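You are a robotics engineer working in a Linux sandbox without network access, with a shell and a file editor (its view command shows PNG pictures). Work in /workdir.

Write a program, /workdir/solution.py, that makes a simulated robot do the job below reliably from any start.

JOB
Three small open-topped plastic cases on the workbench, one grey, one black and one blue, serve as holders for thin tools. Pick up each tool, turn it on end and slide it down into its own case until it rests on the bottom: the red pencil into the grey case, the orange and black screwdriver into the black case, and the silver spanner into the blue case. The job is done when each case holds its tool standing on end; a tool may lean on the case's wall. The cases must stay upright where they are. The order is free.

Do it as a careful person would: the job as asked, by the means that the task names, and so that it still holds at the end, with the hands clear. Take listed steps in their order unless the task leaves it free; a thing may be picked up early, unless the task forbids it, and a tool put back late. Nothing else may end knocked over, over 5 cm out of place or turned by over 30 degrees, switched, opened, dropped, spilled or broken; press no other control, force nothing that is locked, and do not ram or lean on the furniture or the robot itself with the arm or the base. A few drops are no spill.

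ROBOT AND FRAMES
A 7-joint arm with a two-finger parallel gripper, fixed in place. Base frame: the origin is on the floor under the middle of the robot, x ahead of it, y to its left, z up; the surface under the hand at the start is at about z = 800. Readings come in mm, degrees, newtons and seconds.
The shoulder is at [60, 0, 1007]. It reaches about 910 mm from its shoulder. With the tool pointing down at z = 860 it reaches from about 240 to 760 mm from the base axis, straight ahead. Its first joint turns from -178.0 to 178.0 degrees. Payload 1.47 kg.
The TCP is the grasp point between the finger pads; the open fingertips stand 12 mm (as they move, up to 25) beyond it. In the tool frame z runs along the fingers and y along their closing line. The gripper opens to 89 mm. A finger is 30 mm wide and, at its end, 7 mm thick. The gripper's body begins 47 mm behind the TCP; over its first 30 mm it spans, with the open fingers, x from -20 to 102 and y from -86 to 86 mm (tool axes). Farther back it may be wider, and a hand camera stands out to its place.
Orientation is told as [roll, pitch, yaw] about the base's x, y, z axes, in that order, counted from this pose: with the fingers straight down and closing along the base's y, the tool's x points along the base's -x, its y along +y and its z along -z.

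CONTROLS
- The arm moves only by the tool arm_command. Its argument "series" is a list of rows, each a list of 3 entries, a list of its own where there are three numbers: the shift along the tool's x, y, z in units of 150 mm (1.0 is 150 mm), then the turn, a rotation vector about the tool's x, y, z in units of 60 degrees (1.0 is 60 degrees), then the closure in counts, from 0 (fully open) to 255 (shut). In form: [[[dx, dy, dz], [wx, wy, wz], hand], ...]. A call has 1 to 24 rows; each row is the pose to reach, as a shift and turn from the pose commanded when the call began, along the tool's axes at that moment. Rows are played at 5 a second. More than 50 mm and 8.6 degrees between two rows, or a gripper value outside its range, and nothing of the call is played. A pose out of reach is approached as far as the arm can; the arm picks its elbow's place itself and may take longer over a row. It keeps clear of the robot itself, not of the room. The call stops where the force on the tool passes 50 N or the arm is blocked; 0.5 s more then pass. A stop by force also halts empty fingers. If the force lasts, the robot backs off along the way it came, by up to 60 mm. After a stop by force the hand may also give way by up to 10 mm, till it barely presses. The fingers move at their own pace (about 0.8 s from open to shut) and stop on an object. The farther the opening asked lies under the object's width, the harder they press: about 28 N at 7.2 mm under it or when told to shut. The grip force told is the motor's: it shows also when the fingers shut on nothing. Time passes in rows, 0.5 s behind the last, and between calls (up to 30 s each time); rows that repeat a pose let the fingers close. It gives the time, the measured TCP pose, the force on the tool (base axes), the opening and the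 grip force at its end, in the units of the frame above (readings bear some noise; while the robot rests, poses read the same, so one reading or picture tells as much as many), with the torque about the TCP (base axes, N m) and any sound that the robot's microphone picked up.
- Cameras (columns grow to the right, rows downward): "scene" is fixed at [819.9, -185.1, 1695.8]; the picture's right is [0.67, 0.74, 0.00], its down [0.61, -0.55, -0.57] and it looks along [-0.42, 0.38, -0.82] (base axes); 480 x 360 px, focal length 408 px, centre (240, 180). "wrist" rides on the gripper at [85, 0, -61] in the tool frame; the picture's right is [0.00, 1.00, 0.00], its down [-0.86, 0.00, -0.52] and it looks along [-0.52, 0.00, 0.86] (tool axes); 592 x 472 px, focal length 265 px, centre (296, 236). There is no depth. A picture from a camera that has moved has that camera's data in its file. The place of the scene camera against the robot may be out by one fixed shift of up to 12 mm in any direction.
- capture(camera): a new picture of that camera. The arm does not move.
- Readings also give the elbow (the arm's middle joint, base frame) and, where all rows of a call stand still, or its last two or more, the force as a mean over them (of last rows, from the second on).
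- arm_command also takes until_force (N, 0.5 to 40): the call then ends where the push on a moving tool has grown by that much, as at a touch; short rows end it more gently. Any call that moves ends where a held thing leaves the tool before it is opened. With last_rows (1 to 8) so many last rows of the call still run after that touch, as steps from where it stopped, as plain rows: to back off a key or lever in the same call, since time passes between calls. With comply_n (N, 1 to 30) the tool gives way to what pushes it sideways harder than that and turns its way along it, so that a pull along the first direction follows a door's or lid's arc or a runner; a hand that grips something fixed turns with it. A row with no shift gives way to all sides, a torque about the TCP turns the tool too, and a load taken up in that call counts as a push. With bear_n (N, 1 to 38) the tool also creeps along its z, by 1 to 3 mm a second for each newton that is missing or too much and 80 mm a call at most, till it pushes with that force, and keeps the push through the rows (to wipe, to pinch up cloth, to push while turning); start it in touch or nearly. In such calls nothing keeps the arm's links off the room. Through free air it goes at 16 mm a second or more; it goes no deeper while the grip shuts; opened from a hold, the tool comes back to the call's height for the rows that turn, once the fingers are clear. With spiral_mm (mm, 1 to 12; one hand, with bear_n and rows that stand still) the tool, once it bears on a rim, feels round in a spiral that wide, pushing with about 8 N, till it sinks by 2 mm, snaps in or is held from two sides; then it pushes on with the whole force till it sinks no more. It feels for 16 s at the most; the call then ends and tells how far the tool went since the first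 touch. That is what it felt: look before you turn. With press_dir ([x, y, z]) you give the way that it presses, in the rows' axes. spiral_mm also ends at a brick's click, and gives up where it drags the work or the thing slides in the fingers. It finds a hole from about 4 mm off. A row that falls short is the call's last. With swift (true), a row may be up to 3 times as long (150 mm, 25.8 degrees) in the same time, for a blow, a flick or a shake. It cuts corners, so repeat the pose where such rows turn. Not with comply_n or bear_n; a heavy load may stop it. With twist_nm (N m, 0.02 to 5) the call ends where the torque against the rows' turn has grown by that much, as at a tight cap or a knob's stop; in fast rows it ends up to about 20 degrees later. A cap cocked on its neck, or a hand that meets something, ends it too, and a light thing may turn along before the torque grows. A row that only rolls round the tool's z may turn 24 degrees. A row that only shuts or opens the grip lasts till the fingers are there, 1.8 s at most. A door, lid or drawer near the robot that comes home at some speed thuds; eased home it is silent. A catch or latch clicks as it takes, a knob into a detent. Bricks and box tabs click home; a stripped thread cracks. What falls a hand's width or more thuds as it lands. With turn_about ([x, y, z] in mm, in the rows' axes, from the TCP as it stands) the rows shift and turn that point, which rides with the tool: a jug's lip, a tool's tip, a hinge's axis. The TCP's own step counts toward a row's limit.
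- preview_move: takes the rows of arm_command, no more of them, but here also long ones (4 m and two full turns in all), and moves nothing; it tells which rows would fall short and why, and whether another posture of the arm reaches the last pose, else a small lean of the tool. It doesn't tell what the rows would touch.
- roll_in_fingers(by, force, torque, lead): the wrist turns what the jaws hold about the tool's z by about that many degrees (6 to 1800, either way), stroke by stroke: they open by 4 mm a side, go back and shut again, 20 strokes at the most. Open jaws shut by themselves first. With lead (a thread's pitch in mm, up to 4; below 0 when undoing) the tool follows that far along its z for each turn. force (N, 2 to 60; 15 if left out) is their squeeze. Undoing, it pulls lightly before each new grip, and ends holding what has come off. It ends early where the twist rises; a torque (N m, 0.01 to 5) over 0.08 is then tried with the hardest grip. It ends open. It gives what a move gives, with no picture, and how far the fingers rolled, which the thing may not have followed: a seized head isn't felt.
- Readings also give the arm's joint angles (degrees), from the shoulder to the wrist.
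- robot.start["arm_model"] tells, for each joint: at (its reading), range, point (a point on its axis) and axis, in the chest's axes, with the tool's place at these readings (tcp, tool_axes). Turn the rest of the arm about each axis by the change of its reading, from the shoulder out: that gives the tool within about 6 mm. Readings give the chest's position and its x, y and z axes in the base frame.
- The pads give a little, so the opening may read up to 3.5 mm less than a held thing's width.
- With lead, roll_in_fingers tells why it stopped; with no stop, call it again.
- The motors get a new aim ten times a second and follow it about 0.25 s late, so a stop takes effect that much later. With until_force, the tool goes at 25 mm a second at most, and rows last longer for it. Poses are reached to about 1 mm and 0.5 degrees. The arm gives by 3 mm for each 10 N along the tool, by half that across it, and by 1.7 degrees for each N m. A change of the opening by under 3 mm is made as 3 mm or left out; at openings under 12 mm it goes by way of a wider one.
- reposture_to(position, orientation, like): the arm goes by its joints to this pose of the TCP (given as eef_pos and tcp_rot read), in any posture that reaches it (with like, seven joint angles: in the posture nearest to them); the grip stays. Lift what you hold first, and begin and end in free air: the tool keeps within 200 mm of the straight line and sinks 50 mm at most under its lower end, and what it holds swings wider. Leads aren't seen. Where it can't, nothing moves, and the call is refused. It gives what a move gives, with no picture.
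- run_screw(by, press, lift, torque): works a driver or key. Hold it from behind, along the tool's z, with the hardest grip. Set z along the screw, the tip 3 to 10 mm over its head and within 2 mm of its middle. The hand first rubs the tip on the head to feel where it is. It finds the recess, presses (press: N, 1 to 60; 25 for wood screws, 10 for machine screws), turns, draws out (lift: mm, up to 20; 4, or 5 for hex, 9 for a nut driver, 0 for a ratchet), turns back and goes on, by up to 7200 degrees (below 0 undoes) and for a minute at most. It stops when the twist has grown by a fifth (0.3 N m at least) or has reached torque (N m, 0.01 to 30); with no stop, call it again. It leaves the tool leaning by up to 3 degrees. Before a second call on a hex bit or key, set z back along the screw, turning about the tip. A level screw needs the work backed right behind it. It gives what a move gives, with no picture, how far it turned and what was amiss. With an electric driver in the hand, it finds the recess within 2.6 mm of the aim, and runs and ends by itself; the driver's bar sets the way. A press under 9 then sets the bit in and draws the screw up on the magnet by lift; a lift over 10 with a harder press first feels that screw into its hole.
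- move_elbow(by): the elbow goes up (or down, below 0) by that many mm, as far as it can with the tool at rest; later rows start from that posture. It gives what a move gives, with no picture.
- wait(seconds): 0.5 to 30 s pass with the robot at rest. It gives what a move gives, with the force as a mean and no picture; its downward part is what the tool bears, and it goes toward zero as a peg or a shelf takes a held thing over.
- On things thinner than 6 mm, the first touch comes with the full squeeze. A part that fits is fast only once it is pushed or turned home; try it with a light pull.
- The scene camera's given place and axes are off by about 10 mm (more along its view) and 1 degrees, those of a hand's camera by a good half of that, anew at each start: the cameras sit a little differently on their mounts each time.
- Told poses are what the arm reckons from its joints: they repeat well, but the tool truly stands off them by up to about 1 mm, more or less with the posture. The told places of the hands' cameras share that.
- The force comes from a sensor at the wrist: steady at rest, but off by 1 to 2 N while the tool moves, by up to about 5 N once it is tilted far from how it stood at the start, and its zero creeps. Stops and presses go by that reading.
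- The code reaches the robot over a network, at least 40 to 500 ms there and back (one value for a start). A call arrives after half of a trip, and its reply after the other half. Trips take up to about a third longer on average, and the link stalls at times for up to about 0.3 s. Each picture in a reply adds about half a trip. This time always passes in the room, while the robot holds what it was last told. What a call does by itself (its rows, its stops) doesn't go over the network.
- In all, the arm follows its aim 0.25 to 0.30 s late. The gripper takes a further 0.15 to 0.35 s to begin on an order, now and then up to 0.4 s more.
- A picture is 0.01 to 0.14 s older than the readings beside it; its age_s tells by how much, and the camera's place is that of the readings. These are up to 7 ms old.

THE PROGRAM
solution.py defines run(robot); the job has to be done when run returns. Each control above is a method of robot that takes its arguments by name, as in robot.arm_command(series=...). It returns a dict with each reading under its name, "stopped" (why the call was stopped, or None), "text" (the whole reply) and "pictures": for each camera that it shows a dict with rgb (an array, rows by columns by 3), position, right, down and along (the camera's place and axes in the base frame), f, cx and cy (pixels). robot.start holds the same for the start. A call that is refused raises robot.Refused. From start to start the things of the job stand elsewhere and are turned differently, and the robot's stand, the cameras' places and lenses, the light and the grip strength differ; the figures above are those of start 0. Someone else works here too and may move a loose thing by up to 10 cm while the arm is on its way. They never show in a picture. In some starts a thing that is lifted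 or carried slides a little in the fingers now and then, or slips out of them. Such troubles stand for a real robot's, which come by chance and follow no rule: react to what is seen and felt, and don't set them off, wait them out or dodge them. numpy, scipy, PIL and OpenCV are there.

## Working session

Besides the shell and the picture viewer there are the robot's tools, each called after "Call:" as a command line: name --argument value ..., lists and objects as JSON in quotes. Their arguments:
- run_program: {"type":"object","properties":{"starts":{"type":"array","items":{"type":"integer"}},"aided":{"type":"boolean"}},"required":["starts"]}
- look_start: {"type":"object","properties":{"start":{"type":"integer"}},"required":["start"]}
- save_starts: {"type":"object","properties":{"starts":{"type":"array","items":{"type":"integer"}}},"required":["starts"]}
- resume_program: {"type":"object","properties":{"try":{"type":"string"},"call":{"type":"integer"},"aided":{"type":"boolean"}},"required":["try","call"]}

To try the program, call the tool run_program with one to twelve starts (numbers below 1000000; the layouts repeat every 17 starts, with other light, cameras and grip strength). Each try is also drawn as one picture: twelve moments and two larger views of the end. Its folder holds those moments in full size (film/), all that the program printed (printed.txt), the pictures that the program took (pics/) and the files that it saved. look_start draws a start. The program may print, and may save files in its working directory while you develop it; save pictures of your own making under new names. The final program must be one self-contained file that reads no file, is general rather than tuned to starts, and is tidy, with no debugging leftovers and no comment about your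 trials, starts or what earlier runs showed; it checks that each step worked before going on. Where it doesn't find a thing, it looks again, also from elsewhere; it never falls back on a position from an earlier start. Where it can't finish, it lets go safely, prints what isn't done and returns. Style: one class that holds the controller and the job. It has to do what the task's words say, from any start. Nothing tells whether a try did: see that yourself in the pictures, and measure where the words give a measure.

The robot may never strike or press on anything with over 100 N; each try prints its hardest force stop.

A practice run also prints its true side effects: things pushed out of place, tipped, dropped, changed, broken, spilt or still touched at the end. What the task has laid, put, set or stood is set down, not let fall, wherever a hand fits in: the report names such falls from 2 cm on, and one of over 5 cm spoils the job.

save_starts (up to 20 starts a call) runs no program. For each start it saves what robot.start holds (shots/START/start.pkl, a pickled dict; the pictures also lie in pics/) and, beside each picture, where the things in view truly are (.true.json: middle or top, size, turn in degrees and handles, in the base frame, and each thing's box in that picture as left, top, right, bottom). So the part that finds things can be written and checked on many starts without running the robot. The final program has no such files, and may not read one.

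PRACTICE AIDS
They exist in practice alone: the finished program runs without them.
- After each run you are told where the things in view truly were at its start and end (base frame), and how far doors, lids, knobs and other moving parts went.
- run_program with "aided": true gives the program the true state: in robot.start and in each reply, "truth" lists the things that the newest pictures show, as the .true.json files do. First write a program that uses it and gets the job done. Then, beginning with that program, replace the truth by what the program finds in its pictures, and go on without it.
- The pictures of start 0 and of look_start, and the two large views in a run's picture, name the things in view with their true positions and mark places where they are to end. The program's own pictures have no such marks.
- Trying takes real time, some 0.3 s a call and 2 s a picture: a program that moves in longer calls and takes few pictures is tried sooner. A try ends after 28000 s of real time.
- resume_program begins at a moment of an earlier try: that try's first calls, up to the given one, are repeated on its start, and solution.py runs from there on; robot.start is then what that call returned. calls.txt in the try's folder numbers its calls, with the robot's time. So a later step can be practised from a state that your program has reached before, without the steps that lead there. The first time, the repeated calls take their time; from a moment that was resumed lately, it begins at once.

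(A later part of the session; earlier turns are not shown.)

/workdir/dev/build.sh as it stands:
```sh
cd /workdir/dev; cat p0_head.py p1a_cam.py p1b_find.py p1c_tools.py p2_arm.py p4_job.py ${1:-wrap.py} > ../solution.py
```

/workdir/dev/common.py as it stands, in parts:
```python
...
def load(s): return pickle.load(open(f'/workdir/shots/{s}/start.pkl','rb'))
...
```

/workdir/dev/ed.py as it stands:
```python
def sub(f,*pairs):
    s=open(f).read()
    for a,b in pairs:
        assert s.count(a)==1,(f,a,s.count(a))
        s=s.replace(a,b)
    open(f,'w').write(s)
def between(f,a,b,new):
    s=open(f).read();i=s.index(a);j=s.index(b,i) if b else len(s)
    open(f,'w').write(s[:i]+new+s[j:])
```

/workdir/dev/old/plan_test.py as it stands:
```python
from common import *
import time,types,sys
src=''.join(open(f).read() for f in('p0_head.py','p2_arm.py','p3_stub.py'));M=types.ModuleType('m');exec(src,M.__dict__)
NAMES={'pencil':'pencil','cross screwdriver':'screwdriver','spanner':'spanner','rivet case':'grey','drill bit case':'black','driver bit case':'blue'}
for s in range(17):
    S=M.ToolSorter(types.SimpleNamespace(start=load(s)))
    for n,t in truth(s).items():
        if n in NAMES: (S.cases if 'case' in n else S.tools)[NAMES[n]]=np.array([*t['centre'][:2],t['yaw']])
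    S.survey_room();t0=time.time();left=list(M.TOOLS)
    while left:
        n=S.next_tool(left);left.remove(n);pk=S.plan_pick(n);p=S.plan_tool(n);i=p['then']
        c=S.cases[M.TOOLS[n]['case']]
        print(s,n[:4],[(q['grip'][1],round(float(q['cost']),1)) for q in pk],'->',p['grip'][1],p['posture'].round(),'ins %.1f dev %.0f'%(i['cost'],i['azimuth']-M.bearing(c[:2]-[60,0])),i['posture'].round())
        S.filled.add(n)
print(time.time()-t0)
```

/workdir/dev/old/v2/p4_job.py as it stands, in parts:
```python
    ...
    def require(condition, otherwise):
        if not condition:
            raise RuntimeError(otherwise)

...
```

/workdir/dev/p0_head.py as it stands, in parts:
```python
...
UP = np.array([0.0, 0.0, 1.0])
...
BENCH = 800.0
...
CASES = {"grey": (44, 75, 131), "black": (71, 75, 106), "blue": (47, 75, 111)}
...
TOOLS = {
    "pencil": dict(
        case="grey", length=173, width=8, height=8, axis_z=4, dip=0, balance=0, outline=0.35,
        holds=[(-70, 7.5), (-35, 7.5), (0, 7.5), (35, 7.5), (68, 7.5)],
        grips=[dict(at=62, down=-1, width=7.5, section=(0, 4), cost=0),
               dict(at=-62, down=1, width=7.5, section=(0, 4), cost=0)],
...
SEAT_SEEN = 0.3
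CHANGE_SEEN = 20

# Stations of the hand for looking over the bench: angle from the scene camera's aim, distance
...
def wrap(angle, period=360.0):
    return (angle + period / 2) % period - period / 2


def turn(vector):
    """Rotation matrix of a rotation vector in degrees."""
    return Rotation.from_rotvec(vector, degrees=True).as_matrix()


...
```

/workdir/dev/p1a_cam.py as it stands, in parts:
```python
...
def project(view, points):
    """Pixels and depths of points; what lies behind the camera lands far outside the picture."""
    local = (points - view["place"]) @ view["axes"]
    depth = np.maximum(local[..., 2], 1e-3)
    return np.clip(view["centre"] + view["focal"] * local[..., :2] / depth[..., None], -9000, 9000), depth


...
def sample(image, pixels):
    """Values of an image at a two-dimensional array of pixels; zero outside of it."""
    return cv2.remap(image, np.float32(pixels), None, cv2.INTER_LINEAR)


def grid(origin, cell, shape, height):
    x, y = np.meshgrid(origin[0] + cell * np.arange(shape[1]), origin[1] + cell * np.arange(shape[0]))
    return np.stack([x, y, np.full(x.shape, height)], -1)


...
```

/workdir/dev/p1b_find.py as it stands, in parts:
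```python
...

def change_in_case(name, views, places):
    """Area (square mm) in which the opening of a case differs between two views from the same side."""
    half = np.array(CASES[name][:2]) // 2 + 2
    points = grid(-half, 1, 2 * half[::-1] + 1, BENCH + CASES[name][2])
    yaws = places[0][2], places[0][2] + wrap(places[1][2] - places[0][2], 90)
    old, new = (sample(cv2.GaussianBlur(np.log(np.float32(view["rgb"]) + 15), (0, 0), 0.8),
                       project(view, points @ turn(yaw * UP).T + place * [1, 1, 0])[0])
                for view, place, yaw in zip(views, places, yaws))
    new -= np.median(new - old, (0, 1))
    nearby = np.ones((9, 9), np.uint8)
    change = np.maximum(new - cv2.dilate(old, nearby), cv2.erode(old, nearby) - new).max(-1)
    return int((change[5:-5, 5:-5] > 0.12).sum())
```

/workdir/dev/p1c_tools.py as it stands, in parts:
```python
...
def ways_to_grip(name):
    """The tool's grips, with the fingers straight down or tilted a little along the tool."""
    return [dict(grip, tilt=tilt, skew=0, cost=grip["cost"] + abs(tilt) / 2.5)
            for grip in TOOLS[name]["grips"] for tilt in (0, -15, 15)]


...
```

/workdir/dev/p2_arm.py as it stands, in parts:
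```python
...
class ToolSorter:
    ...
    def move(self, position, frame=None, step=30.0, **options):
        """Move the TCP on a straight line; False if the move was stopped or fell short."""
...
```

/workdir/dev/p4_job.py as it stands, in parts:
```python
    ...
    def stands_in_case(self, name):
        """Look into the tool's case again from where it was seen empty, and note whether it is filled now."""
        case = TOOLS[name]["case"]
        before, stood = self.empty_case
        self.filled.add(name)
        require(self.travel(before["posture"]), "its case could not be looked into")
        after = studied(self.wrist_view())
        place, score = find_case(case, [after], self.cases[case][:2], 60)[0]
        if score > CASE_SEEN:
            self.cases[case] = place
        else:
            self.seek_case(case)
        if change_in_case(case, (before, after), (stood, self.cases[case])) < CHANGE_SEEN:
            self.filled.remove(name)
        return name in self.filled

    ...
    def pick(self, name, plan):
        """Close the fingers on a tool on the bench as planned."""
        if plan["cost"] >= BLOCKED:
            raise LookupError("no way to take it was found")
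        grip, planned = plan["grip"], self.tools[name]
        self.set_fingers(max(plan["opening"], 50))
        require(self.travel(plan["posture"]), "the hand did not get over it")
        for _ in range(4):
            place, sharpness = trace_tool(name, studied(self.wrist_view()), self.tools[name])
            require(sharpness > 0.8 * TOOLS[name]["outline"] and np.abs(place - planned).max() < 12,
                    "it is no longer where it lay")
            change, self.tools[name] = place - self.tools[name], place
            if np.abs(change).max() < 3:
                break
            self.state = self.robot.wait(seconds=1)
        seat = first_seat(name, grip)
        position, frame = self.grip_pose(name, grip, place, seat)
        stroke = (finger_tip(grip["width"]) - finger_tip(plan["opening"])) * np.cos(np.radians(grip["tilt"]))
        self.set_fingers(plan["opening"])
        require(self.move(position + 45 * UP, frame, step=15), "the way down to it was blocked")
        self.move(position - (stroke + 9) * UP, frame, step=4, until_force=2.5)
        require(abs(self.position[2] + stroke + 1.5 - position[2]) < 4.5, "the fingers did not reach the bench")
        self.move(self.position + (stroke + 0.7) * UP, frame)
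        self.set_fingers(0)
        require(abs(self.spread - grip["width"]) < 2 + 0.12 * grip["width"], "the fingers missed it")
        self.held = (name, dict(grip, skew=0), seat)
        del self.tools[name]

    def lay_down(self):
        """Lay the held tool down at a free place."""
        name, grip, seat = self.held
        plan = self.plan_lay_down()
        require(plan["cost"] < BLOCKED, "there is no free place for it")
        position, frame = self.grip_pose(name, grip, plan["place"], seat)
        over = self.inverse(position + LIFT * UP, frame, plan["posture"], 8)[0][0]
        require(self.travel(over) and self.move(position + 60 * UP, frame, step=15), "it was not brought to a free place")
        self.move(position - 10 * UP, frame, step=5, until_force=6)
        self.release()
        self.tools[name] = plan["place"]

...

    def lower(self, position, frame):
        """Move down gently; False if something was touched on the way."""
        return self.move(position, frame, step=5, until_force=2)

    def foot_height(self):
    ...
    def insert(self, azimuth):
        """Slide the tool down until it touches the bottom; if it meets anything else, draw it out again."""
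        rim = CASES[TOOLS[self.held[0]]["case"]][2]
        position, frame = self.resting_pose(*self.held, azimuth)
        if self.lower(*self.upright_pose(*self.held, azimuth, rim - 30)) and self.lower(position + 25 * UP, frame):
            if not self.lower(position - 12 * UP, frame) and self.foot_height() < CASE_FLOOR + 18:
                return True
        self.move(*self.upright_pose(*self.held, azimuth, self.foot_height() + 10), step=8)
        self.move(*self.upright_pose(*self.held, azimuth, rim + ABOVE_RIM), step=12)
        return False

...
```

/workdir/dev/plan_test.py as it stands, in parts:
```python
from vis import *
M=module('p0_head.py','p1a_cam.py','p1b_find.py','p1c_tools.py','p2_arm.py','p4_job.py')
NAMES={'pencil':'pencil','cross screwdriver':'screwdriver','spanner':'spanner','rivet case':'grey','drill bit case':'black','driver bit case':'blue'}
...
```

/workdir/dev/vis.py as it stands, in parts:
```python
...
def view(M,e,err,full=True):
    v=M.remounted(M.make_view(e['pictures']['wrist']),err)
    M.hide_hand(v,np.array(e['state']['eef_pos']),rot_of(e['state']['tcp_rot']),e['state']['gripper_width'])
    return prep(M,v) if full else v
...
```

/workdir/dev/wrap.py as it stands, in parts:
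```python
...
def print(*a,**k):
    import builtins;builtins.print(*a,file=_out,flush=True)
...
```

```bash
cd /workdir/dev; cat > x.py <<'E'
from ed import *
between('p1b_find.py','def change_in_case',None,'''def change_in_case(name, views, places):
    """Area (square mm) in which the opening of a case differs between two views from the same side."""
    def opening(view, place, margin):
        half = np.array(CASES[name][:2]) // 2 + margin
        yaw = places[0][2] + wrap(place[2] - places[0][2], 90)
        points = grid(-half, 1, 2 * half[::-1] + 1, BENCH + CASES[name][2]) @ turn(yaw * UP).T
        logs = cv2.GaussianBlur(np.log(np.float32(view["rgb"]) + 30), (0, 0), 0.8)
        return sample(logs, project(view, points + place * [1, 1, 0])[0])

    old, new = map(opening, views, places, (2, 10))
    column, row = cv2.minMaxLoc(cv2.matchTemplate(new, old, cv2.TM_CCOEFF_NORMED))[3]
    new = new[row:row + old.shape[0], column:column + old.shape[1]]
    new = new - np.median(new - old, (0, 1))
    nearby = np.ones((5, 5), np.uint8)
    change = np.maximum(new - cv2.dilate(old, nearby), cv2.erode(old, nearby) - new).max(-1)
    return int((change[5:-5, 5:-5] > 0.12).sum())
''')
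sub('p0_head.py',('CHANGE_SEEN = 20\n','LENGTH_SEEN = 3.0\n'))
sub('p4_job.py',('''        if change_in_case(case, (before, after), (stood, self.cases[case])) < CHANGE_SEEN:
''','''        if change_in_case(case, (before, after), (stood, self.cases[case])) < LENGTH_SEEN * TOOLS[name]["width"]:
'''),
('''        require(self.move(position + 45 * UP, frame, step=15), "the way down to it was blocked")
        self.move(position - (stroke + 9) * UP, frame, step=4, until_force=2.5)
''','''        require(self.move(position + 45 * UP, frame, step=15)
                and self.move(position + 8 * UP, frame, step=4, until_force=5), "the way down to it was blocked")
        self.move(position - (stroke + 9) * UP, frame, step=1.5, until_force=2.5)
'''),
('''    def lower(self, position, frame):
        """Move down gently; False if something was touched on the way."""
        return self.move(position, frame, step=5, until_force=2)
''','''    def lower(self, position, frame, step=4):
        """Move down gently; False if something was touched on the way."""
        return self.move(position, frame, step=step, until_force=2)
'''),
('if not self.lower(position - 12 * UP, frame) and','if not self.lower(position - 12 * UP, frame, step=2) and'),
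('self.move(position - 10 * UP, frame, step=5, until_force=6)','self.move(position - 10 * UP, frame, step=3, until_force=5)'))
sub('p1c_tools.py',('grip["cost"] + abs(tilt) / 2.5','grip["cost"] + abs(tilt) - tilt / 5'))
E
python x.py; python f5.py 2>&1 | head -4; python d7.py
```

```text
old
    grey empty 4 [0, 0, 0, 0] filled 6 [78, 176, 216, 234, 333]
    black empty 4 [0, 0, 4, 7] filled 6 [1235, 1261, 1682, 1708, 1902]
    blue empty 4 [0, 0, 0, 1] filled 6 [393, 425, 434, 461, 537]
0  | span -46 tilt 0 4.1 | penc 62 tilt 0 9.1 | scre 38 tilt 0 0.7 3s
1  | span 40 tilt 0 1.8 | scre 38 tilt 0 0.4 | penc 62 tilt 0 1.4 3s
2  | scre 38 tilt 0 3.9 | span -46 tilt 0 1.6 | penc -62 tilt 0 8.2 3s
3  | penc 62 tilt 0 0.6 | scre 38 tilt 0 0.7 | span -46 tilt 0 1.2 2s
4  | penc 62 tilt 0 0.3 | scre 38 tilt 15 15.4 | span 40 tilt 0 2.7 2s
5  | scre 38 tilt 0 0.3 | span -46 tilt 0 1.6 | penc 62 tilt 0 0.7 2s
6  | scre 38 tilt 0 0.4 | penc -62 tilt 0 4.2 | span 40 tilt 0 2.5 5s
7  | scre 38 tilt 0 0.5 | penc 62 tilt 0 0.6 | span 40 tilt 0 2.2 4s
8  | penc 62 tilt 0 0.8 | scre 38 tilt 0 0.9 | span -46 tilt 0 0.4 2s
9  | penc -62 tilt 0 1.0 | scre 38 tilt 0 4.1 | span -46 tilt 0 9.9 4s
10  | scre 38 tilt 0 0.8 | span -46 tilt 0 2.0 | penc 62 tilt 0 5.4 4s
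11  | penc 62 tilt 0 1.1 | span 40 tilt 0 3.4 | scre 38 tilt 0 0.7 3s
12  | span 40 tilt 0 2.2 | scre 38 tilt 15 16.4 | penc -62 tilt 0 2.2 4s
13  | scre 38 tilt 0 1.0 | span -46 tilt 0 1.0 | penc 62 tilt 0 0.6 3s
14  | span -46 tilt 0 3.0 | penc -62 tilt 0 8.6 | scre 38 tilt 0 0.5 5s
15  | span 40 tilt 0 2.6 | penc -62 tilt 0 2.5 | scre 38 tilt 0 0.9 3s
16  | span -46 tilt 0 0.6 | penc 62 tilt 0 0.4 | scre 38 tilt 0 0.6 3s
[-175.1  348.4]
```

```bash
cd /workdir/dev; sh build.sh; python -c "import ast;ast.parse(open('/workdir/solution.py').read())"
```

```text
(no output)
```

Call:
run_program --starts '[123,131,122,124,125,126,127,128,129,130,132,133]' --aided true

```text
start 123: the program ran to its end; ended at 263 s after 150 calls; force stops 0; side effects: none; picture: runs/012_start123/film.png
truly, at the start (base frame, mm): pencil middle [293.0, 530.0, 804.0], turned 48.0 degrees; rivet case middle [573.0, 573.0, 865.0], turned -141.0 degrees; cross screwdriver middle [539.0, 267.0, 815.0], turned 50.0 degrees; drill bit case middle [493.0, 697.0, 853.0], turned 171.0 degrees; spanner middle [556.0, 405.0, 804.0], turned -115.0 degrees; driver bit case middle [679.0, 381.0, 855.0], turned -45.0 degrees; glue bottle middle [-14.0, 764.0, 887.0], turned -105.0 degrees
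truly, at the end (base frame, mm): pencil middle [584.0, 546.0, 889.0], turned -115.0 degrees; rivet case middle [573.0, 573.0, 865.0], turned -141.0 degrees; cross screwdriver middle [663.0, 488.0, 815.0], turned -8.0 degrees; drill bit case middle [493.0, 697.0, 853.0], turned 171.0 degrees; spanner middle [707.0, 391.0, 890.0], turned 20.0 degrees; driver bit case middle [679.0, 381.0, 855.0], turned -46.0 degrees; feeder jar middle [846.0, 521.0, 886.0], turned -135.0 degrees; feeder jar middle [880.0, 629.0, 886.0], turned -135.0 degrees; feeder jar lid middle [846.0, 521.0, 807.0], turned -135.0 degrees

start 131: the program ran to its end; ended at 284 s after 152 calls; force stops 0; side effects: none; picture: runs/012_start131/film.png
truly, at the start (base frame, mm): pencil middle [333.0, 506.0, 804.0], turned 70.0 degrees; rivet case middle [664.0, 194.0, 865.0], turned -140.0 degrees; cross screwdriver middle [562.0, 312.0, 815.0], turned -25.0 degrees; drill bit case middle [486.0, 480.0, 853.0], turned -35.0 degrees; spanner middle [532.0, 123.0, 804.0], turned 142.0 degrees; driver bit case middle [626.0, 442.0, 855.0], turned 95.0 degrees
truly, at the end (base frame, mm): pencil middle [693.0, 180.0, 890.0], turned -180.0 degrees; rivet case middle [665.0, 194.0, 865.0], turned -141.0 degrees; cross screwdriver middle [511.0, 485.0, 906.0], turned 11.0 degrees; drill bit case middle [486.0, 480.0, 853.0], turned -35.0 degrees; spanner middle [649.0, 458.0, 890.0], turned 52.0 degrees; driver bit case middle [626.0, 442.0, 855.0], turned 95.0 degrees; feeder jar middle [846.0, 379.0, 886.0], turned -135.0 degrees; feeder jar lid middle [846.0, 379.0, 807.0], turned -135.0 degrees; feeder jar middle [880.0, 487.0, 886.0], turned -135.0 degrees

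start 122: the program ran to its end; ended at 242 s after 120 calls; force stops 0; side effects: none; picture: runs/012_start122/film.png
truly, at the start (base frame, mm): pencil middle [493.0, 101.0, 804.0], turned -103.0 degrees; rivet case middle [618.0, -333.0, 865.0], turned -26.0 degrees; cross screwdriver middle [379.0, 94.0, 815.0], turned -108.0 degrees; drill bit case middle [618.0, 110.0, 853.0], turned 68.0 degrees; spanner middle [338.0, -407.0, 804.0], turned -32.0 degrees; driver bit case middle [509.0, -135.0, 855.0], turned -71.0 degrees; hand brush middle [580.0, 330.0, 839.0], turned 174.0 degrees; glue bottle middle [280.0, 400.0, 887.0], turned -150.0 degrees
truly, at the end (base frame, mm): pencil middle [642.0, -314.0, 890.0], turned 21.0 degrees; rivet case middle [618.0, -333.0, 865.0], turned -26.0 degrees; cross screwdriver middle [638.0, 119.0, 906.0], turned 28.0 degrees; drill bit case middle [618.0, 110.0, 853.0], turned 68.0 degrees; spanner middle [526.0, -146.0, 891.0], turned 139.0 degrees; driver bit case middle [509.0, -135.0, 855.0], turned -71.0 degrees; feeder jar middle [716.0, -380.0, 886.0], turned 180.0 degrees

start 124: the program ran to its end; ended at 236 s after 126 calls; force stops 0; side effects: none; picture: runs/012_start124/film.png
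truly, at the start (base frame, mm): pencil middle [130.0, 648.0, 804.0], turned 22.0 degrees; rivet case middle [568.0, 388.0, 865.0], turned 158.0 degrees; cross screwdriver middle [287.0, 460.0, 815.0], turned -166.0 degrees; drill bit case middle [300.0, 815.0, 853.0], turned -25.0 degrees; spanner middle [425.0, 326.0, 804.0], turned 15.0 degrees; driver bit case middle [598.0, 625.0, 855.0], turned 75.0 degrees
truly, at the end (base frame, mm): pencil middle [590.0, 408.0, 890.0], turned 36.0 degrees; rivet case middle [569.0, 388.0, 865.0], turned 158.0 degrees; cross screwdriver middle [295.0, 838.0, 906.0], turned 95.0 degrees; drill bit case middle [300.0, 814.0, 853.0], turned -25.0 degrees; spanner middle [627.0, 630.0, 890.0], turned -150.0 degrees; driver bit case middle [598.0, 625.0, 855.0], turned 75.0 degrees; feeder jar middle [775.0, 591.0, 886.0], turned -135.0 degrees
truly, parts that move: orange bar clamp sliding jaw slides from 576 (shut) to -131 (open) mm: -0.3 at the start, -0.3 to -0.3 on the way, -0.3 at the end

start 125: the program ran to its end; ended at 311 s after 148 calls; force stops 0; side effects: none; picture: runs/012_start125/film.png
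truly, at the start (base frame, mm): pencil middle [81.0, 512.0, 804.0], turned -98.0 degrees; rivet case middle [639.0, 426.0, 865.0], turned 11.0 degrees; cross screwdriver middle [288.0, 390.0, 815.0], turned -171.0 degrees; drill bit case middle [229.0, 658.0, 853.0], turned 154.0 degrees; spanner middle [527.0, 169.0, 804.0], turned 177.0 degrees; driver bit case middle [398.0, 504.0, 855.0], turned -161.0 degrees
truly, at the end (base frame, mm): pencil middle [647.0, 454.0, 890.0], turned 70.0 degrees; rivet case middle [639.0, 426.0, 865.0], turned 10.0 degrees; cross screwdriver middle [225.0, 681.0, 906.0], turned 97.0 degrees; drill bit case middle [229.0, 658.0, 853.0], turned 154.0 degrees; spanner middle [405.0, 533.0, 890.0], turned 74.0 degrees; driver bit case middle [398.0, 504.0, 855.0], turned -161.0 degrees

start 126: the program ran to its end; ended at 288 s after 166 calls; force stops 0; side effects: none; picture: runs/012_start126/film.png
truly, at the start (base frame, mm): pencil middle [409.0, 212.0, 804.0], turned 165.0 degrees; rivet case middle [647.0, -316.0, 865.0], turned -121.0 degrees; cross screwdriver middle [512.0, 31.0, 815.0], turned -88.0 degrees; drill bit case middle [692.0, -35.0, 853.0], turned -42.0 degrees; spanner middle [427.0, -323.0, 804.0], turned 42.0 degrees; driver bit case middle [592.0, 183.0, 855.0], turned 97.0 degrees
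truly, at the end (base frame, mm): pencil middle [663.0, -339.0, 889.0], turned -68.0 degrees; rivet case middle [647.0, -316.0, 865.0], turned -121.0 degrees; cross screwdriver middle [720.0, -31.0, 906.0], turned 8.0 degrees; drill bit case middle [692.0, -35.0, 853.0], turned -42.0 degrees; spanner middle [615.0, 200.0, 891.0], turned 54.0 degrees; driver bit case middle [592.0, 183.0, 855.0], turned 97.0 degrees; hand brush middle [680.0, 430.0, 839.0], turned 174.0 degrees

start 127: the program ran to its end; ended at 389 s after 186 calls; force stops 0; side effects: none; picture: runs/012_start127/film.png
truly, at the start (base frame, mm): pencil middle [334.0, 336.0, 804.0], turned -56.0 degrees; rivet case middle [650.0, -153.0, 865.0], turned -35.0 degrees; cross screwdriver middle [383.0, 153.0, 815.0], turned 40.0 degrees; drill bit case middle [642.0, 320.0, 853.0], turned 12.0 degrees; spanner middle [528.0, -19.0, 804.0], turned -76.0 degrees; driver bit case middle [581.0, 183.0, 855.0], turned -121.0 degrees
truly, at the end (base frame, mm): rivet case middle [650.0, -153.0, 865.0], turned -35.0 degrees; cross screwdriver middle [662.0, 311.0, 906.0], turned -14.0 degrees; drill bit case middle [642.0, 320.0, 853.0], turned 12.0 degrees; spanner middle [610.0, 183.0, 889.0], turned 173.0 degrees; driver bit case middle [581.0, 183.0, 855.0], turned -121.0 degrees; feeder jar middle [766.0, -130.0, 886.0], turned 180.0 degrees

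start 128: the program ran to its end; ended at 370 s after 195 calls; force stops 0; side effects: none; picture: runs/012_start128/film.png
truly, at the start (base frame, mm): pencil middle [351.0, 408.0, 804.0], turned 81.0 degrees; rivet case middle [795.0, 284.0, 865.0], turned 94.0 degrees; cross screwdriver middle [431.0, 285.0, 815.0], turned -130.0 degrees; drill bit case middle [619.0, 530.0, 853.0], turned -81.0 degrees; spanner middle [573.0, 277.0, 804.0], turned -100.0 degrees; driver bit case middle [701.0, 359.0, 855.0], turned 69.0 degrees
truly, at the end (base frame, mm): pencil middle [826.0, 273.0, 890.0], turned 130.0 degrees; rivet case middle [796.0, 283.0, 865.0], turned 95.0 degrees; cross screwdriver middle [600.0, 562.0, 815.0], turned -96.0 degrees; drill bit case middle [651.0, 525.0, 853.0], turned -103.0 degrees; spanner middle [725.0, 338.0, 891.0], turned -59.0 degrees; driver bit case middle [701.0, 358.0, 855.0], turned 69.0 degrees; feeder jar middle [881.0, 414.0, 886.0], turned -135.0 degrees; hive frame middle [763.0, 824.0, 1194.0], turned -110.0 degrees; hive frame middle [797.0, 810.0, 1194.0], turned -110.0 degrees; upper nuc box middle [832.0, 798.0, 1188.0], turned -110.0 degrees; feeder jar middle [916.0, 523.0, 886.0], turned -135.0 degrees; lower nuc lid middle [832.0, 798.0, 1056.0], turned -110.0 degrees

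start 129: the program ran to its end; ended at 333 s after 169 calls; force stops 0; side effects: none; picture: runs/012_start129/film.png
truly, at the start (base frame, mm): pencil middle [308.0, 451.0, 804.0], turned -125.0 degrees; rivet case middle [769.0, 375.0, 865.0], turned 68.0 degrees; cross screwdriver middle [343.0, 303.0, 815.0], turned 167.0 degrees; drill bit case middle [472.0, 634.0, 853.0], turned -61.0 degrees; spanner middle [556.0, 387.0, 804.0], turned -80.0 degrees; driver bit case middle [389.0, 557.0, 855.0], turned 55.0 degrees; glue bottle middle [21.0, 658.0, 887.0], turned -105.0 degrees
truly, at the end (base frame, mm): pencil middle [798.0, 375.0, 889.0], turned 25.0 degrees; rivet case middle [769.0, 375.0, 865.0], turned 68.0 degrees; cross screwdriver middle [478.0, 638.0, 905.0], turned -73.0 degrees; drill bit case middle [472.0, 634.0, 853.0], turned -61.0 degrees; spanner middle [414.0, 550.0, 890.0], turned 171.0 degrees; driver bit case middle [389.0, 557.0, 855.0], turned 55.0 degrees; hand brush middle [282.0, 820.0, 839.0], turned -141.0 degrees

start 130: the program ran to its end; ended at 280 s after 144 calls; force stops 0; side effects: none; picture: runs/012_start130/film.png
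truly, at the start (base frame, mm): pencil middle [498.0, 320.0, 804.0], turned -119.0 degrees; rivet case middle [701.0, -96.0, 865.0], turned 148.0 degrees; cross screwdriver middle [426.0, 101.0, 815.0], turned -92.0 degrees; drill bit case middle [572.0, 121.0, 853.0], turned -154.0 degrees; spanner middle [529.0, -47.0, 804.0], turned -94.0 degrees; driver bit case middle [670.0, 300.0, 855.0], turned -71.0 degrees
truly, at the end (base frame, mm): pencil middle [696.0, -127.0, 890.0], turned -74.0 degrees; rivet case middle [701.0, -96.0, 865.0], turned 148.0 degrees; cross screwdriver middle [578.0, 118.0, 905.0], turned 150.0 degrees; drill bit case middle [572.0, 121.0, 853.0], turned -154.0 degrees; spanner middle [701.0, 300.0, 890.0], turned -27.0 degrees; driver bit case middle [670.0, 300.0, 855.0], turned -72.0 degrees; feeder jar middle [816.0, -80.0, 886.0], turned 180.0 degrees; feeder jar middle [917.0, -28.0, 886.0], turned 180.0 degrees; feeder jar lid middle [816.0, -80.0, 807.0], turned 180.0 degrees

start 132: the program ran to its end; ended at 220 s after 126 calls; force stops 0; side effects: none; picture: runs/012_start132/film.png
truly, at the start (base frame, mm): pencil middle [210.0, 620.0, 804.0], turned -15.0 degrees; rivet case middle [634.0, 338.0, 865.0], turned -27.0 degrees; cross screwdriver middle [411.0, 414.0, 815.0], turned -25.0 degrees; drill bit case middle [421.0, 751.0, 853.0], turned -166.0 degrees; spanner middle [482.0, 272.0, 804.0], turned -121.0 degrees; driver bit case middle [474.0, 539.0, 855.0], turned -29.0 degrees
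truly, at the end (base frame, mm): pencil middle [657.0, 356.0, 890.0], turned 31.0 degrees; rivet case middle [634.0, 338.0, 865.0], turned -27.0 degrees; cross screwdriver middle [435.0, 766.0, 906.0], turned 47.0 degrees; drill bit case middle [421.0, 751.0, 853.0], turned -166.0 degrees; spanner middle [498.0, 553.0, 890.0], turned -149.0 degrees; driver bit case middle [474.0, 539.0, 855.0], turned -29.0 degrees; feeder jar middle [846.0, 521.0, 886.0], turned -135.0 degrees

start 133: the program ran to its end; ended at 347 s after 168 calls; force stops 0; side effects: fix was pushed out of place; picture: runs/012_start133/film.png
truly, at the start (base frame, mm): pencil middle [269.0, 624.0, 804.0], turned 128.0 degrees; rivet case middle [725.0, 416.0, 865.0], turned 156.0 degrees; cross screwdriver middle [276.0, 498.0, 815.0], turned -52.0 degrees; drill bit case middle [418.0, 572.0, 853.0], turned -124.0 degrees; spanner middle [487.0, 349.0, 804.0], turned 165.0 degrees; driver bit case middle [708.0, 541.0, 855.0], turned -128.0 degrees
truly, at the end (base frame, mm): pencil middle [780.0, 415.0, 804.0], turned 15.0 degrees; rivet case middle [753.0, 470.0, 865.0], turned 158.0 degrees; cross screwdriver middle [444.0, 575.0, 906.0], turned 18.0 degrees; drill bit case middle [418.0, 572.0, 853.0], turned -124.0 degrees; spanner middle [735.0, 535.0, 889.0], turned -173.0 degrees; driver bit case middle [708.0, 541.0, 855.0], turned -128.0 degrees
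```

```bash
cd /workdir/dev; python summ2.py 012
```

```text
== 012_start122 time 241.6 calls 119 penc:101/85 scre:1595/86 span:324/85 feet ['4.1', '8.1', '0.2'] grips ['penc62', 'scre38', 'span-46']
    ! refused reposture_to it found no way there; nothing moved [ 14.7 -59.4 -10.6 104.5 -55.5 85.7 86.3]
== 012_start123 time 263.0 calls 150 penc:103/100 span:405/82 feet ['6.4', '1.1'] grips ['penc62', 'scre38', 'span40']
    PICK 56 screwdriver {at: 38, down: -1, tilt: 15, skew: 0} 13.8
   Setback with the screwdriver: the fingers missed it.
   Setback with the screwdriver: it slipped out of the fingers.
    100 seek_tool find_tool screwdriver err [-277.9 159.1 -29.6] 0.49
    102 seek_tool find_tool screwdriver err [ -97.3 13.2 -178.8] 0.66
    103 <lambda> find_tool screwdriver err [ 1.8 5.6 -1.4] 0.76
    PICK 106 screwdriver None 1000.0
   Setback with the screwdriver: no way to take it was found.
    125 see_seat trace_held spanner 40 seat [ 4.7 27.5 -1.5 27.5] 0.73 err [ 0.3 -0.1 -2.8] tilt 27 w 17.6
    131 see_seat trace_held spanner 40 seat [ 5.9 30.3 -1.6 29.6] 0.63 err [ 1.1 -0.2 -1.2] tilt 92 w 17.6
    PICK 147 screwdriver None 1000.0
   Setback with the screwdriver: no way to take it was found.
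   The screwdriver is NOT in the black case.
== 012_start124 time 235.5 calls 126 scre:2015/83 span:523/79 penc:168/84 feet ['6.1', '2.5', '3.8'] grips ['penc62', 'scre38', 'span-46']
    10 survey find_case black err [-51.7 -55.7 -25.6] 0.39
== 012_start125 time 310.1 calls 146 scre:1660/84 penc:150/88 span:254/83 feet ['5.2', '4.1', '2.7'] grips ['penc62', 'scre38', 'span40']
    ! refused reposture_to it found no way there; nothing moved [ 69.4 -36.3 7.9 93.2 22.3 62.5 -33.9]
    ! refused reposture_to it found no way there; nothing moved [ 61.6 -53.8 10.6 116.6 30.9 49. -37.8]
   Setback with the pencil: the fingers missed it.
== 012_start126 time 288.3 calls 166 scre:1749/81 penc:201/81 span:291/82 feet ['7.7', '9.7', '14.8'] grips ['penc62', 'scre38', 'span40']
    13 survey find_case black err [-15.7 15.4 4.5] 0.38
    15 <lambda> find_case black err [-419. 289.4 41.4] 0.65
    18 seek_case find_case black err [-467. 235.2 41.8] 0.29
    20 seek_case find_case black err [-466.8 132.6 40.3] 0.39
    32 <lambda> find_case black err [-405. -17.9 -44.8] 0.52
    35 seek_case find_case black err [-461.6 -36.9 42.6] 0.45
    39 seek_case find_case black err [-271.6 99.6 -32.3] 0.31
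    54 seek_case find_case black err [ 0.4 1. -0.3] 0.57
    89 stands_in_case find_case black err [ 3.4 2. -1.8] 0.56
    106 see_seat trace_held pencil 62 seat [ 3.6 20.6 1.2 -4. ] 0.75 err [ 2.4 2.1 -5.2] tilt 2 w 7.2
    115 see_seat trace_held pencil 62 seat [ 6.9 16.5 -1.2 4. ] 0.73 err [ 5.9 -0.9 -1.7] tilt 89 w 7.2
    144 see_seat trace_held spanner 40 seat [ 9.7 21.7 0.1 -2.1] 0.62 err [ 9. 0.5 -2.2] tilt 1 w 18.0
    152 see_seat trace_held spanner 40 seat [10.6 19. 0.8 0. ] 0.48 err [10.2 2.1 -4.2] tilt 87 w 18.0
    154 see_seat trace_held spanner 40 seat [10.9 18.9 0.8 0.2] 0.54 err [10.6 1.8 -4. ] tilt 91 w 18.0
== 012_start127 time 388.0 calls 186 scre:1735/83 penc:146/85 span:318/86 feet ['8.4', '6.0', '3.1'] grips ['penc62', 'scre38', 'span-46']
    ! 32 arm_command 72.8 ['rise', 'stow', 'attempt'] ['stopped in row 5: the held thing left the tool; the commanded pose is now the measured one']
   Setback with the screwdriver: it slipped out of the fingers.
   Setback with the screwdriver: it slipped out of the fingers.
    ! 72 arm_command 150.3 ['rise', 'stow', 'attempt'] ['stopped in row 7: the held thing left the tool; the commanded pose is now the measured one']
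   Setback with the screwdriver: it slipped out of the fingers.
== 012_start128 time 369.8 calls 195 penc:112/87 span:162/84 scre:844/22 feet ['5.3', '2.7'] grips ['penc-62', 'scre38', 'span40']
    ! 106 reposture_to 209.4 ['follow', '<genexpr>', 'travel'] ['stopped: the held thing left the tool; the commanded pose is now the measured one']
   Setback with the screwdriver: it slipped out of the fingers.
    115 seek_tool find_tool screwdriver err [-209.6 185.9 55.2] 0.49
    PICK 117 screwdriver {at: 38, down: -1, tilt: -15, skew: 0} 25.3
    130 see_seat trace_held screwdriver 38 seat [ 1.4 17.5 0.7 12.9] 0.70 err [ 0.6 1.5 -5.5] tilt 157 w 6.0
    ! 131 arm_command 255.3 ['rise', 'stow', 'attempt'] ['stopped in row 5: the held thing left the tool; the commanded pose is now the measured one']
   Setback with the screwdriver: it slipped out of the fingers.
    PICK 139 screwdriver {at: 38, down: -1, tilt: -15, skew: 0} 24.3
    150 see_seat trace_held screwdriver 38 seat [ 1.7 17.4 0.1 12.4] 0.70 err [ 0.6 0.4 -5.4] tilt 173 w 6.0
    ! 151 arm_command 291.4 ['rise', 'stow', 'attempt'] ['stopped in row 6: the held thing left the tool; the commanded pose is now the measured one']
   Setback with the screwdriver: it slipped out of the fingers.
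    PICK 160 screwdriver {at: 38, down: -1, tilt: -15, skew: 0} 21.3
    172 see_seat trace_held screwdriver 38 seat [ 2.4 17.5 -0. 13. ] 0.74 err [ 1.2 -0.3 -5.7] tilt 173 w 6.0
    174 see_seat trace_held screwdriver 38 seat [ 1.7 17.6 0. 13.4] 0.76 err [ 0.6 0.2 -5.8] tilt 174 w 6.0
    180 see_seat trace_held screwdriver 38 seat [-1.9 14.1 0.3 2.7] 0.84 err [ -3.9 0.8 -17.2] tilt 94 w 6.0
    ! 187 reposture_to 356.5 ['follow', '<genexpr>', 'travel'] ['stopped: the held thing left the tool; the commanded pose is now the measured one']
   Setback with the screwdriver: it slipped out of the fingers.
== 012_start129 time 332.8 calls 169 penc:398/81 scre:1579/93 span:408/82 feet ['13.4', '11.8', '1.7'] grips ['penc62', 'scre38', 'span-46']
    ! 33 arm_command 68.7 ['rise', 'stow', 'attempt'] ['stopped in row 5: the held thing left the tool; the commanded pose is now the measured one']
   Setback with the pencil: it slipped out of the fingers.
    PICK 42 pencil {at: 62, down: -1, tilt: 15, skew: 0} 16.6
    52 see_seat trace_held pencil 62 seat [ 0. 29. -0.4 -4.9] 0.39 err [-2. -0.1 14.3] tilt 17 w 6.7
   Setback with the pencil: it was gripped at the wrong place.
    PICK 62 pencil {at: 62, down: -1, tilt: 15, skew: 0} 15.7
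== 012_start130 time 279.4 calls 144 penc:103/86 span:486/82 scre:1497/93 feet ['5.6', '5.0', '6.0'] grips ['penc62', 'scre38', 'span40']
   Setback with the screwdriver: it slipped out of the fingers.
== 012_start131 time 283.8 calls 152 span:469/80 scre:1466/82 penc:115/85 feet ['4.9', '5.6', '6.0'] grips ['penc-62', 'scre38', 'span40']
    PICK 56 screwdriver {at: 38, down: -1, tilt: 15, skew: 0} 16.1
    107 see_seat trace_held pencil -62 seat [11.9 24.8 0.6 9.3] 0.14 err [-88.1 0.6 10.4] tilt 3 w 7.2
   Setback with the pencil: it does not sit in the fingers as it should.
== 012_start132 time 220.0 calls 126 scre:1748/84 span:388/81 penc:254/84 feet ['6.5', '2.5', '7.1'] grips ['penc62', 'scre38', 'span-46']
    10 survey find_case black err [-35.4 -70.5 -32.2] 0.37
    12 <lambda> find_case black err [1.6 5.8 0.7] 0.76
== 012_start133 time 346.0 calls 168 span:487/77 penc:434/54 scre:1472/80 feet ['3.5', '-3.3', '7.4'] grips ['penc62', 'scre38', 'span-46']
    10 survey find_case blue err [-25.8 -35.2 1. ] 0.54
    54 seek_tool find_tool pencil err [ 0.4 -1. 0.4] 0.55
    57 <lambda> find_tool pencil err [-10. 2. 0.4] 0.86
    59 seek_tool find_tool pencil err [ 0.4 -1. 0.4] 0.54
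    74 seek_tool find_tool pencil err [ 1.2 -0.4 0.4] 0.56
   Setback with the pencil: the fingers did not reach the bench.
    PICK 95 pencil {at: 62, down: -1, tilt: 15, skew: 0} 30.1
    112 see_seat trace_held pencil 62 seat [-0.7 31.5 1.3 4.3] 0.51 err [-3.3 2. 25.9] tilt 9 w 6.8
    117 see_seat trace_held pencil 62 seat [-0.2 32.1 1.2 2.3] 0.49 err [-3.4 2. 24.5] tilt 71 w 6.8
```

```bash
cd /workdir/dev; cat > calls.py <<'E'
import pickle,sys,glob
run=glob.glob('/workdir/runs/*start'+sys.argv[1])[-1] if '_' not in sys.argv[1] else '/workdir/runs/'+sys.argv[1]
L=pickle.load(open(run+'/log.pkl','rb'));name=sys.argv[4] if len(sys.argv)>4 else None
for i in range(int(sys.argv[2]),min(int(sys.argv[3])+1,len(L))):
    e=L[i];s=e['state'];t=e['truth'].get(name)
    print(i,s['time'],e['call'][:7],'/'.join(x for x in e['stack'][:4] if x not in('<genexpr>','hop','follow','wrist_view'))[:32],[round(v) for v in s['eef_pos']],[round(v) for v in s['tcp_rot']],s['gripper_width'],'F',s['wrist_force'][2],(e['stopped'] or '')[8:45],t and ([round(v) for v in t['centre']],t['yaw'],t['tilt']) or '')
E
python calls.py 123 54 106 screwdriver
```

```text
54 99.6 repostu travel [505, 394, 1040] [-5, 23, -168] 88.8 F 0.0  
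55 100.9 repostu travel [477, 257, 971] [-9, 19, 166] 88.8 F 0.0  
56 100.9 capture look_at/seek_tool/stow [477, 257, 971] [-9, 19, 166] 88.8 F 0.0  ([539, 267, 815], 50.0, 0)
57 104.0 arm_com set_fingers/pick/pick/stow [477, 257, 971] [-9, 19, 167] 50.0 F 0.0  
58 106.6 repostu travel [562, 292, 899] [0, 15, -131] 50.0 F -0.1  
59 106.6 capture pick/pick/stow [562, 292, 899] [0, 15, -131] 50.0 F -0.1  ([539, 267, 815], 50.0, 0)
60 108.5 arm_com set_fingers/pick/pick/stow [561, 291, 899] [0, 15, -131] 28.1 F -0.1  
61 109.7 arm_com move/pick/pick/stow [562, 294, 874] [0, 15, -131] 28.1 F 0.0  
62 112.5 arm_com move/pick/pick/stow [563, 293, 837] [0, 15, -131] 28.1 F -0.2  
63 114.8 arm_com move/pick/pick/stow [562, 293, 828] [0, 15, -131] 28.1 F 0.7 in row 9: the force on the tool chang 
64 115.8 arm_com move/pick/pick/stow [562, 293, 828] [0, 15, -130] 28.1 F 0.3  
65 117.6 arm_com set_fingers/pick/pick/stow [562, 293, 829] [0, 15, -130] 0.0 F 0.0  
66 119.4 arm_com set_fingers/release/recover/atte [562, 293, 829] [0, 15, -130] 20.0 F -0.1  
67 121.8 arm_com move/rise/release/recover [562, 293, 988] [0, 15, -130] 20.0 F -0.4  
68 123.8 arm_com set_fingers/release/recover/atte [562, 293, 988] [0, 15, -130] 88.4 F -0.4  
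69 126.3 repostu travel [538, 471, 1063] [2, 21, -124] 88.4 F -0.4  
70 127.6 repostu travel [445, 621, 1128] [0, 27, -122] 88.4 F -0.3  
71 127.6 capture look_at/seek_case/stow [445, 621, 1128] [0, 27, -122] 88.4 F -0.3  ([558, 179, 815], 45.0, 0)
72 129.7 repostu travel [498, 513, 1094] [-3, 25, -146] 88.4 F -0.3  
73 131.1 repostu travel [510, 386, 1041] [-6, 22, -170] 88.4 F 0.1  
74 132.4 repostu travel [477, 254, 971] [-9, 19, 166] 88.4 F 0.0  
75 132.4 capture look_at/seek_tool/stow [477, 254, 971] [-9, 19, 166] 88.4 F 0.0  ([558, 179, 815], 45.0, 0)
76 135.9 repostu travel [472, 119, 1016] [-23, 18, 152] 88.4 F -0.2  
77 135.9 capture look_at/seek_tool/stow [472, 119, 1016] [-23, 18, 152] 88.4 F -0.2  ([558, 179, 815], 45.0, 0)
78 139.9 arm_com set_fingers/pick/pick/stow [472, 118, 1016] [-23, 18, 152] 50.4 F -0.3  
79 142.4 repostu travel [282, 412, 1032] [-16, 12, -136] 50.4 F -0.2  
80 144.9 repostu travel [584, 205, 897] [0, 0, -136] 50.4 F -0.8  
81 144.9 capture pick/pick/stow [584, 205, 897] [0, 0, -136] 50.4 F -0.8  ([558, 179, 815], 45.0, 0)
82 147.7 arm_com set_fingers/pick/pick/stow [586, 203, 896] [0, 0, -136] 27.6 F -0.3  
83 148.9 arm_com move/pick/pick/stow [586, 207, 871] [0, 0, -136] 27.6 F -0.3  
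84 151.7 arm_com move/pick/pick/stow [588, 206, 834] [0, 0, -135] 27.6 F 0.0  
85 154.1 arm_com move/pick/pick/stow [587, 207, 825] [0, 0, -136] 27.6 F 0.2 in row 9: the force on the tool chang 
86 155.1 arm_com move/pick/pick/stow [587, 207, 825] [0, 0, -136] 27.6 F 0.0  
87 156.9 arm_com set_fingers/pick/pick/stow [587, 207, 826] [0, 0, -136] 6.0 F 0.5  
88 156.9 capture see_seat/stow/attempt [587, 207, 826] [0, 0, -136] 6.0 F 0.5  ([558, 179, 815], 45.0, 1)
89 159.4 arm_com move/rise/stow/attempt [586, 206, 935] [0, 0, -136] 6.0 F -1.3  
90 159.4 capture see_seat/stow/attempt [586, 206, 935] [0, 0, -136] 6.0 F -1.3  ([558, 179, 925], 45.0, 1)
91 162.9 repostu travel [547, 332, 1034] [33, 18, -156] 6.0 F -1.0  
92 165.1 repostu travel [445, 487, 1235] [-31, 76, 134] 0.0 F -0.2  
93 166.7 arm_com set_fingers/release/recover/atte [445, 487, 1235] [-32, 76, 133] 20.0 F -0.5  
94 167.7 arm_com move/rise/release/recover [445, 486, 1255] [-32, 76, 133] 20.0 F -0.4  
95 169.9 arm_com set_fingers/release/recover/atte [445, 486, 1254] [-32, 76, 133] 88.8 F -0.3  
96 171.6 repostu travel [414, 557, 1140] [11, 53, -162] 88.8 F -0.1  
97 172.9 repostu travel [375, 620, 1098] [0, 41, -147] 88.8 F -0.3  
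98 172.9 capture look_at/seek_case/stow [375, 620, 1098] [0, 41, -147] 88.8 F -0.3  ([663, 488, 815], -7.0, 65)
99 175.3 repostu travel [391, 452, 971] [-9, 19, -171] 88.8 F -0.1  
100 175.3 capture look_at/seek_tool/stow [391, 452, 971] [-9, 19, -171] 88.8 F -0.1  ([663, 488, 815], -7.0, 65)
101 178.3 repostu travel [302, 484, 993] [0, 41, -178] 88.8 F -0.2  
102 178.3 capture look_at/seek_tool/stow [302, 484, 993] [0, 41, -178] 88.8 F -0.2  ([663, 488, 815], -7.0, 65)
103 178.3 capture scene_view/hints/seek_tool/stow [302, 484, 993] [0, 41, -178] 88.8 F -0.2  ([663, 488, 815], -7.0, 65)
104 183.2 repostu travel [426, 502, 1045] [4, 32, -172] 88.8 F -0.3  
105 184.6 repostu travel [565, 469, 1102] [0, 27, -166] 88.8 F -0.4  
106 184.6 capture look_at/seek_tool/stow [565, 469, 1102] [0, 27, -166] 88.8 F -0.4  ([663, 488, 815], -7.0, 65)
```

View /workdir/runs/012_start123/film.png

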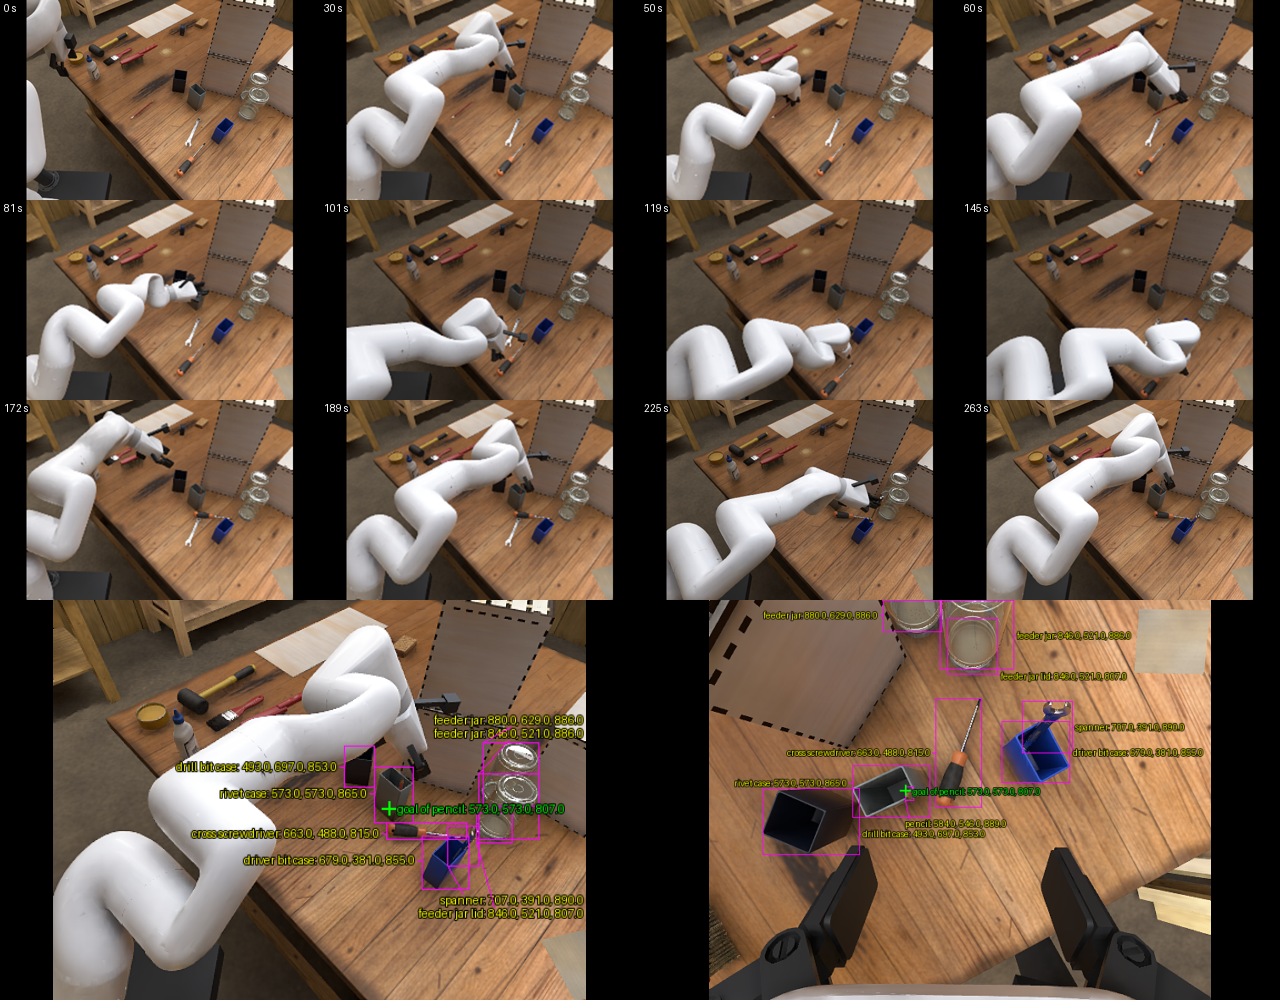

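```bash
cd /workdir/dev; cat > f6.py <<'E'
from plan_test import *
import collections
C=collections.Counter()
for run,L in list(logs('00[89]*'))+list(logs('01*')):
    ev=[];t0=None
    for i,e in enumerate(L):
        h=e['held'];s=e['state']
        if h and t0 is None: t0=L[i-1]['state']['time'];cur=h;F=L[i-1]['state']['gripper_force'];gone=False
        if t0 is not None:
            if h and s['gripper_width']<2.5 and not gone:
                gone=True;ev.append('%s%d/%d SLIP %.0fs %s z%.0f F%.0f'%(cur[0][:4],cur[1]['at'],cur[1].get('tilt',0),s['time']-t0,[x for x in e['stack'] if x in('rise','travel','insert','line_up','lay_down')][:1],s['eef_pos'][2],F));C[cur[0],'slip']+=1
            if not h:
                if not gone: ev.append('%s%d ok'%(cur[0][:4],cur[1]['at']));C[cur[0],'ok']+=1
                t0=None
    if any('SLIP' in x for x in ev): print(run,' | '.join(ev))
print(C)
E
python f6.py
```

```text
Traceback (most recent call last):
  File "/workdir/dev/f6.py", line 13, in <module>
    if not gone: ev.append('%s%d ok'%(cur[0][:4],cur[1]['at']));C[cur[0],'ok']+=1
                                      ~~~^^^
KeyError: 0
```

```bash
cd /workdir/dev; sed -i "s/list(logs('00\[89\]\*'))/list(logs('009*'))/" f6.py; python f6.py; python - <<'E'
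import pickle
L=pickle.load(open('/workdir/runs/008_start2/log.pkl','rb')) if 0 else None
E
ls /workdir/runs | tr '\n' ' '; grep -l "left the tool" /workdir/runs/00[1-8]*/{dev,printed}.txt 2>/dev/null
```

```text
002_start0 003_start0 004_start3 005_start0 005_start2 006_start1 006_start10 006_start13 006_start14 006_start3 006_start4 006_start5 006_start7 007_start11 007_start12 007_start15 007_start16 007_start19 007_start24 007_start34 007_start41 007_start58 007_start6 007_start8 007_start9 008_start41 008_start6 009_start102 009_start103 009_start104 009_start105 009_start106 009_start107 009_start108 009_start109 009_start110 009_start111 009_start112 009_start113 010_start114 010_start115 010_start116 010_start117 011_start118 011_start119 011_start120 011_start121 012_start122 012_start123 012_start124 012_start125 012_start126 012_start127 012_start128 012_start129 012_start130 012_start131 012_start132 012_start133 /workdir/runs/006_start7/dev.txt
/workdir/runs/007_start8/dev.txt
/workdir/runs/005_start2/printed.txtTraceback (most recent call last):
  File "/workdir/dev/f6.py", line 13, in <module>
    if not gone: ev.append('%s%d ok'%(cur[0][:4],cur[1]['at']));C[cur[0],'ok']+=1
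                                      ~~~^^^
KeyError: 0
```

```bash
cd /workdir/dev; sed -i "s/if h and t0 is None:/if isinstance(h,dict): h=(h['name'],h['grip'],h['seat'])\n        if h and t0 is None:/" f6.py; python f6.py
```

```text
009_start105 penc62 ok | scre38/0 SLIP 10s ['travel'] z1067 F27 | span-46 ok
009_start107 scre38 ok | scre38/0 SLIP 3s ['rise'] z971 F27 | scre38/0 SLIP 33s ['travel'] z1096 F27 | span-46/0 SLIP 3s ['rise'] z986 F28 | penc-62 ok
009_start113 penc62 ok | span40/0 SLIP 3s ['rise'] z961 F28 | span40 ok | scre38 ok
010_start114 span-20 ok | span40/-15 SLIP 11s ['lay_down'] z853 F28 | scre38/0 SLIP 3s ['rise'] z920 F27 | scre38/0 SLIP 2s ['rise'] z912 F27 | penc-62 ok | scre22 ok | scre22 ok | scre22 ok | scre22 ok
011_start119 span40 ok | scre22 ok | scre38/-15 SLIP 2s ['rise'] z900 F27 | scre38 ok | penc68 ok | penc-62 ok
011_start121 scre22/42 SLIP 5s ['travel'] z983 F28 | scre38 ok | penc68/42 SLIP 2s ['rise'] z939 F28 | penc-62 ok | span-46 ok | span-46 ok
012_start123 penc62 ok | scre38/0 SLIP 8s ['travel'] z1235 F23 | span40 ok
012_start127 scre38/0 SLIP 3s ['rise'] z908 F27 | scre38/0 SLIP 4s ['rise'] z936 F27 | scre38/0 SLIP 4s ['rise'] z937 F27 | scre38 ok | penc62 ok | span-46 ok
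012_start128 penc-62 ok | span40 ok | scre38/0 SLIP 8s ['travel'] z1096 F27 | scre38/-15 SLIP 2s ['rise'] z914 F27 | scre38/-15 SLIP 3s ['rise'] z923 F28 | scre38/-15 SLIP 29s ['travel'] z1191 F27
012_start129 penc62/0 SLIP 2s ['rise'] z895 F21 | penc62 ok | penc62 ok | scre38 ok | span-46 ok
012_start130 penc62 ok | span40 ok | scre38/0 SLIP 8s ['travel'] z1150 F24 | scre38 ok
Counter({('pencil', 'ok'): 40, ('screwdriver', 'ok'): 40, ('spanner', 'ok'): 34, ('screwdriver', 'slip'): 16, ('spanner', 'slip'): 3, ('pencil', 'slip'): 2})
```

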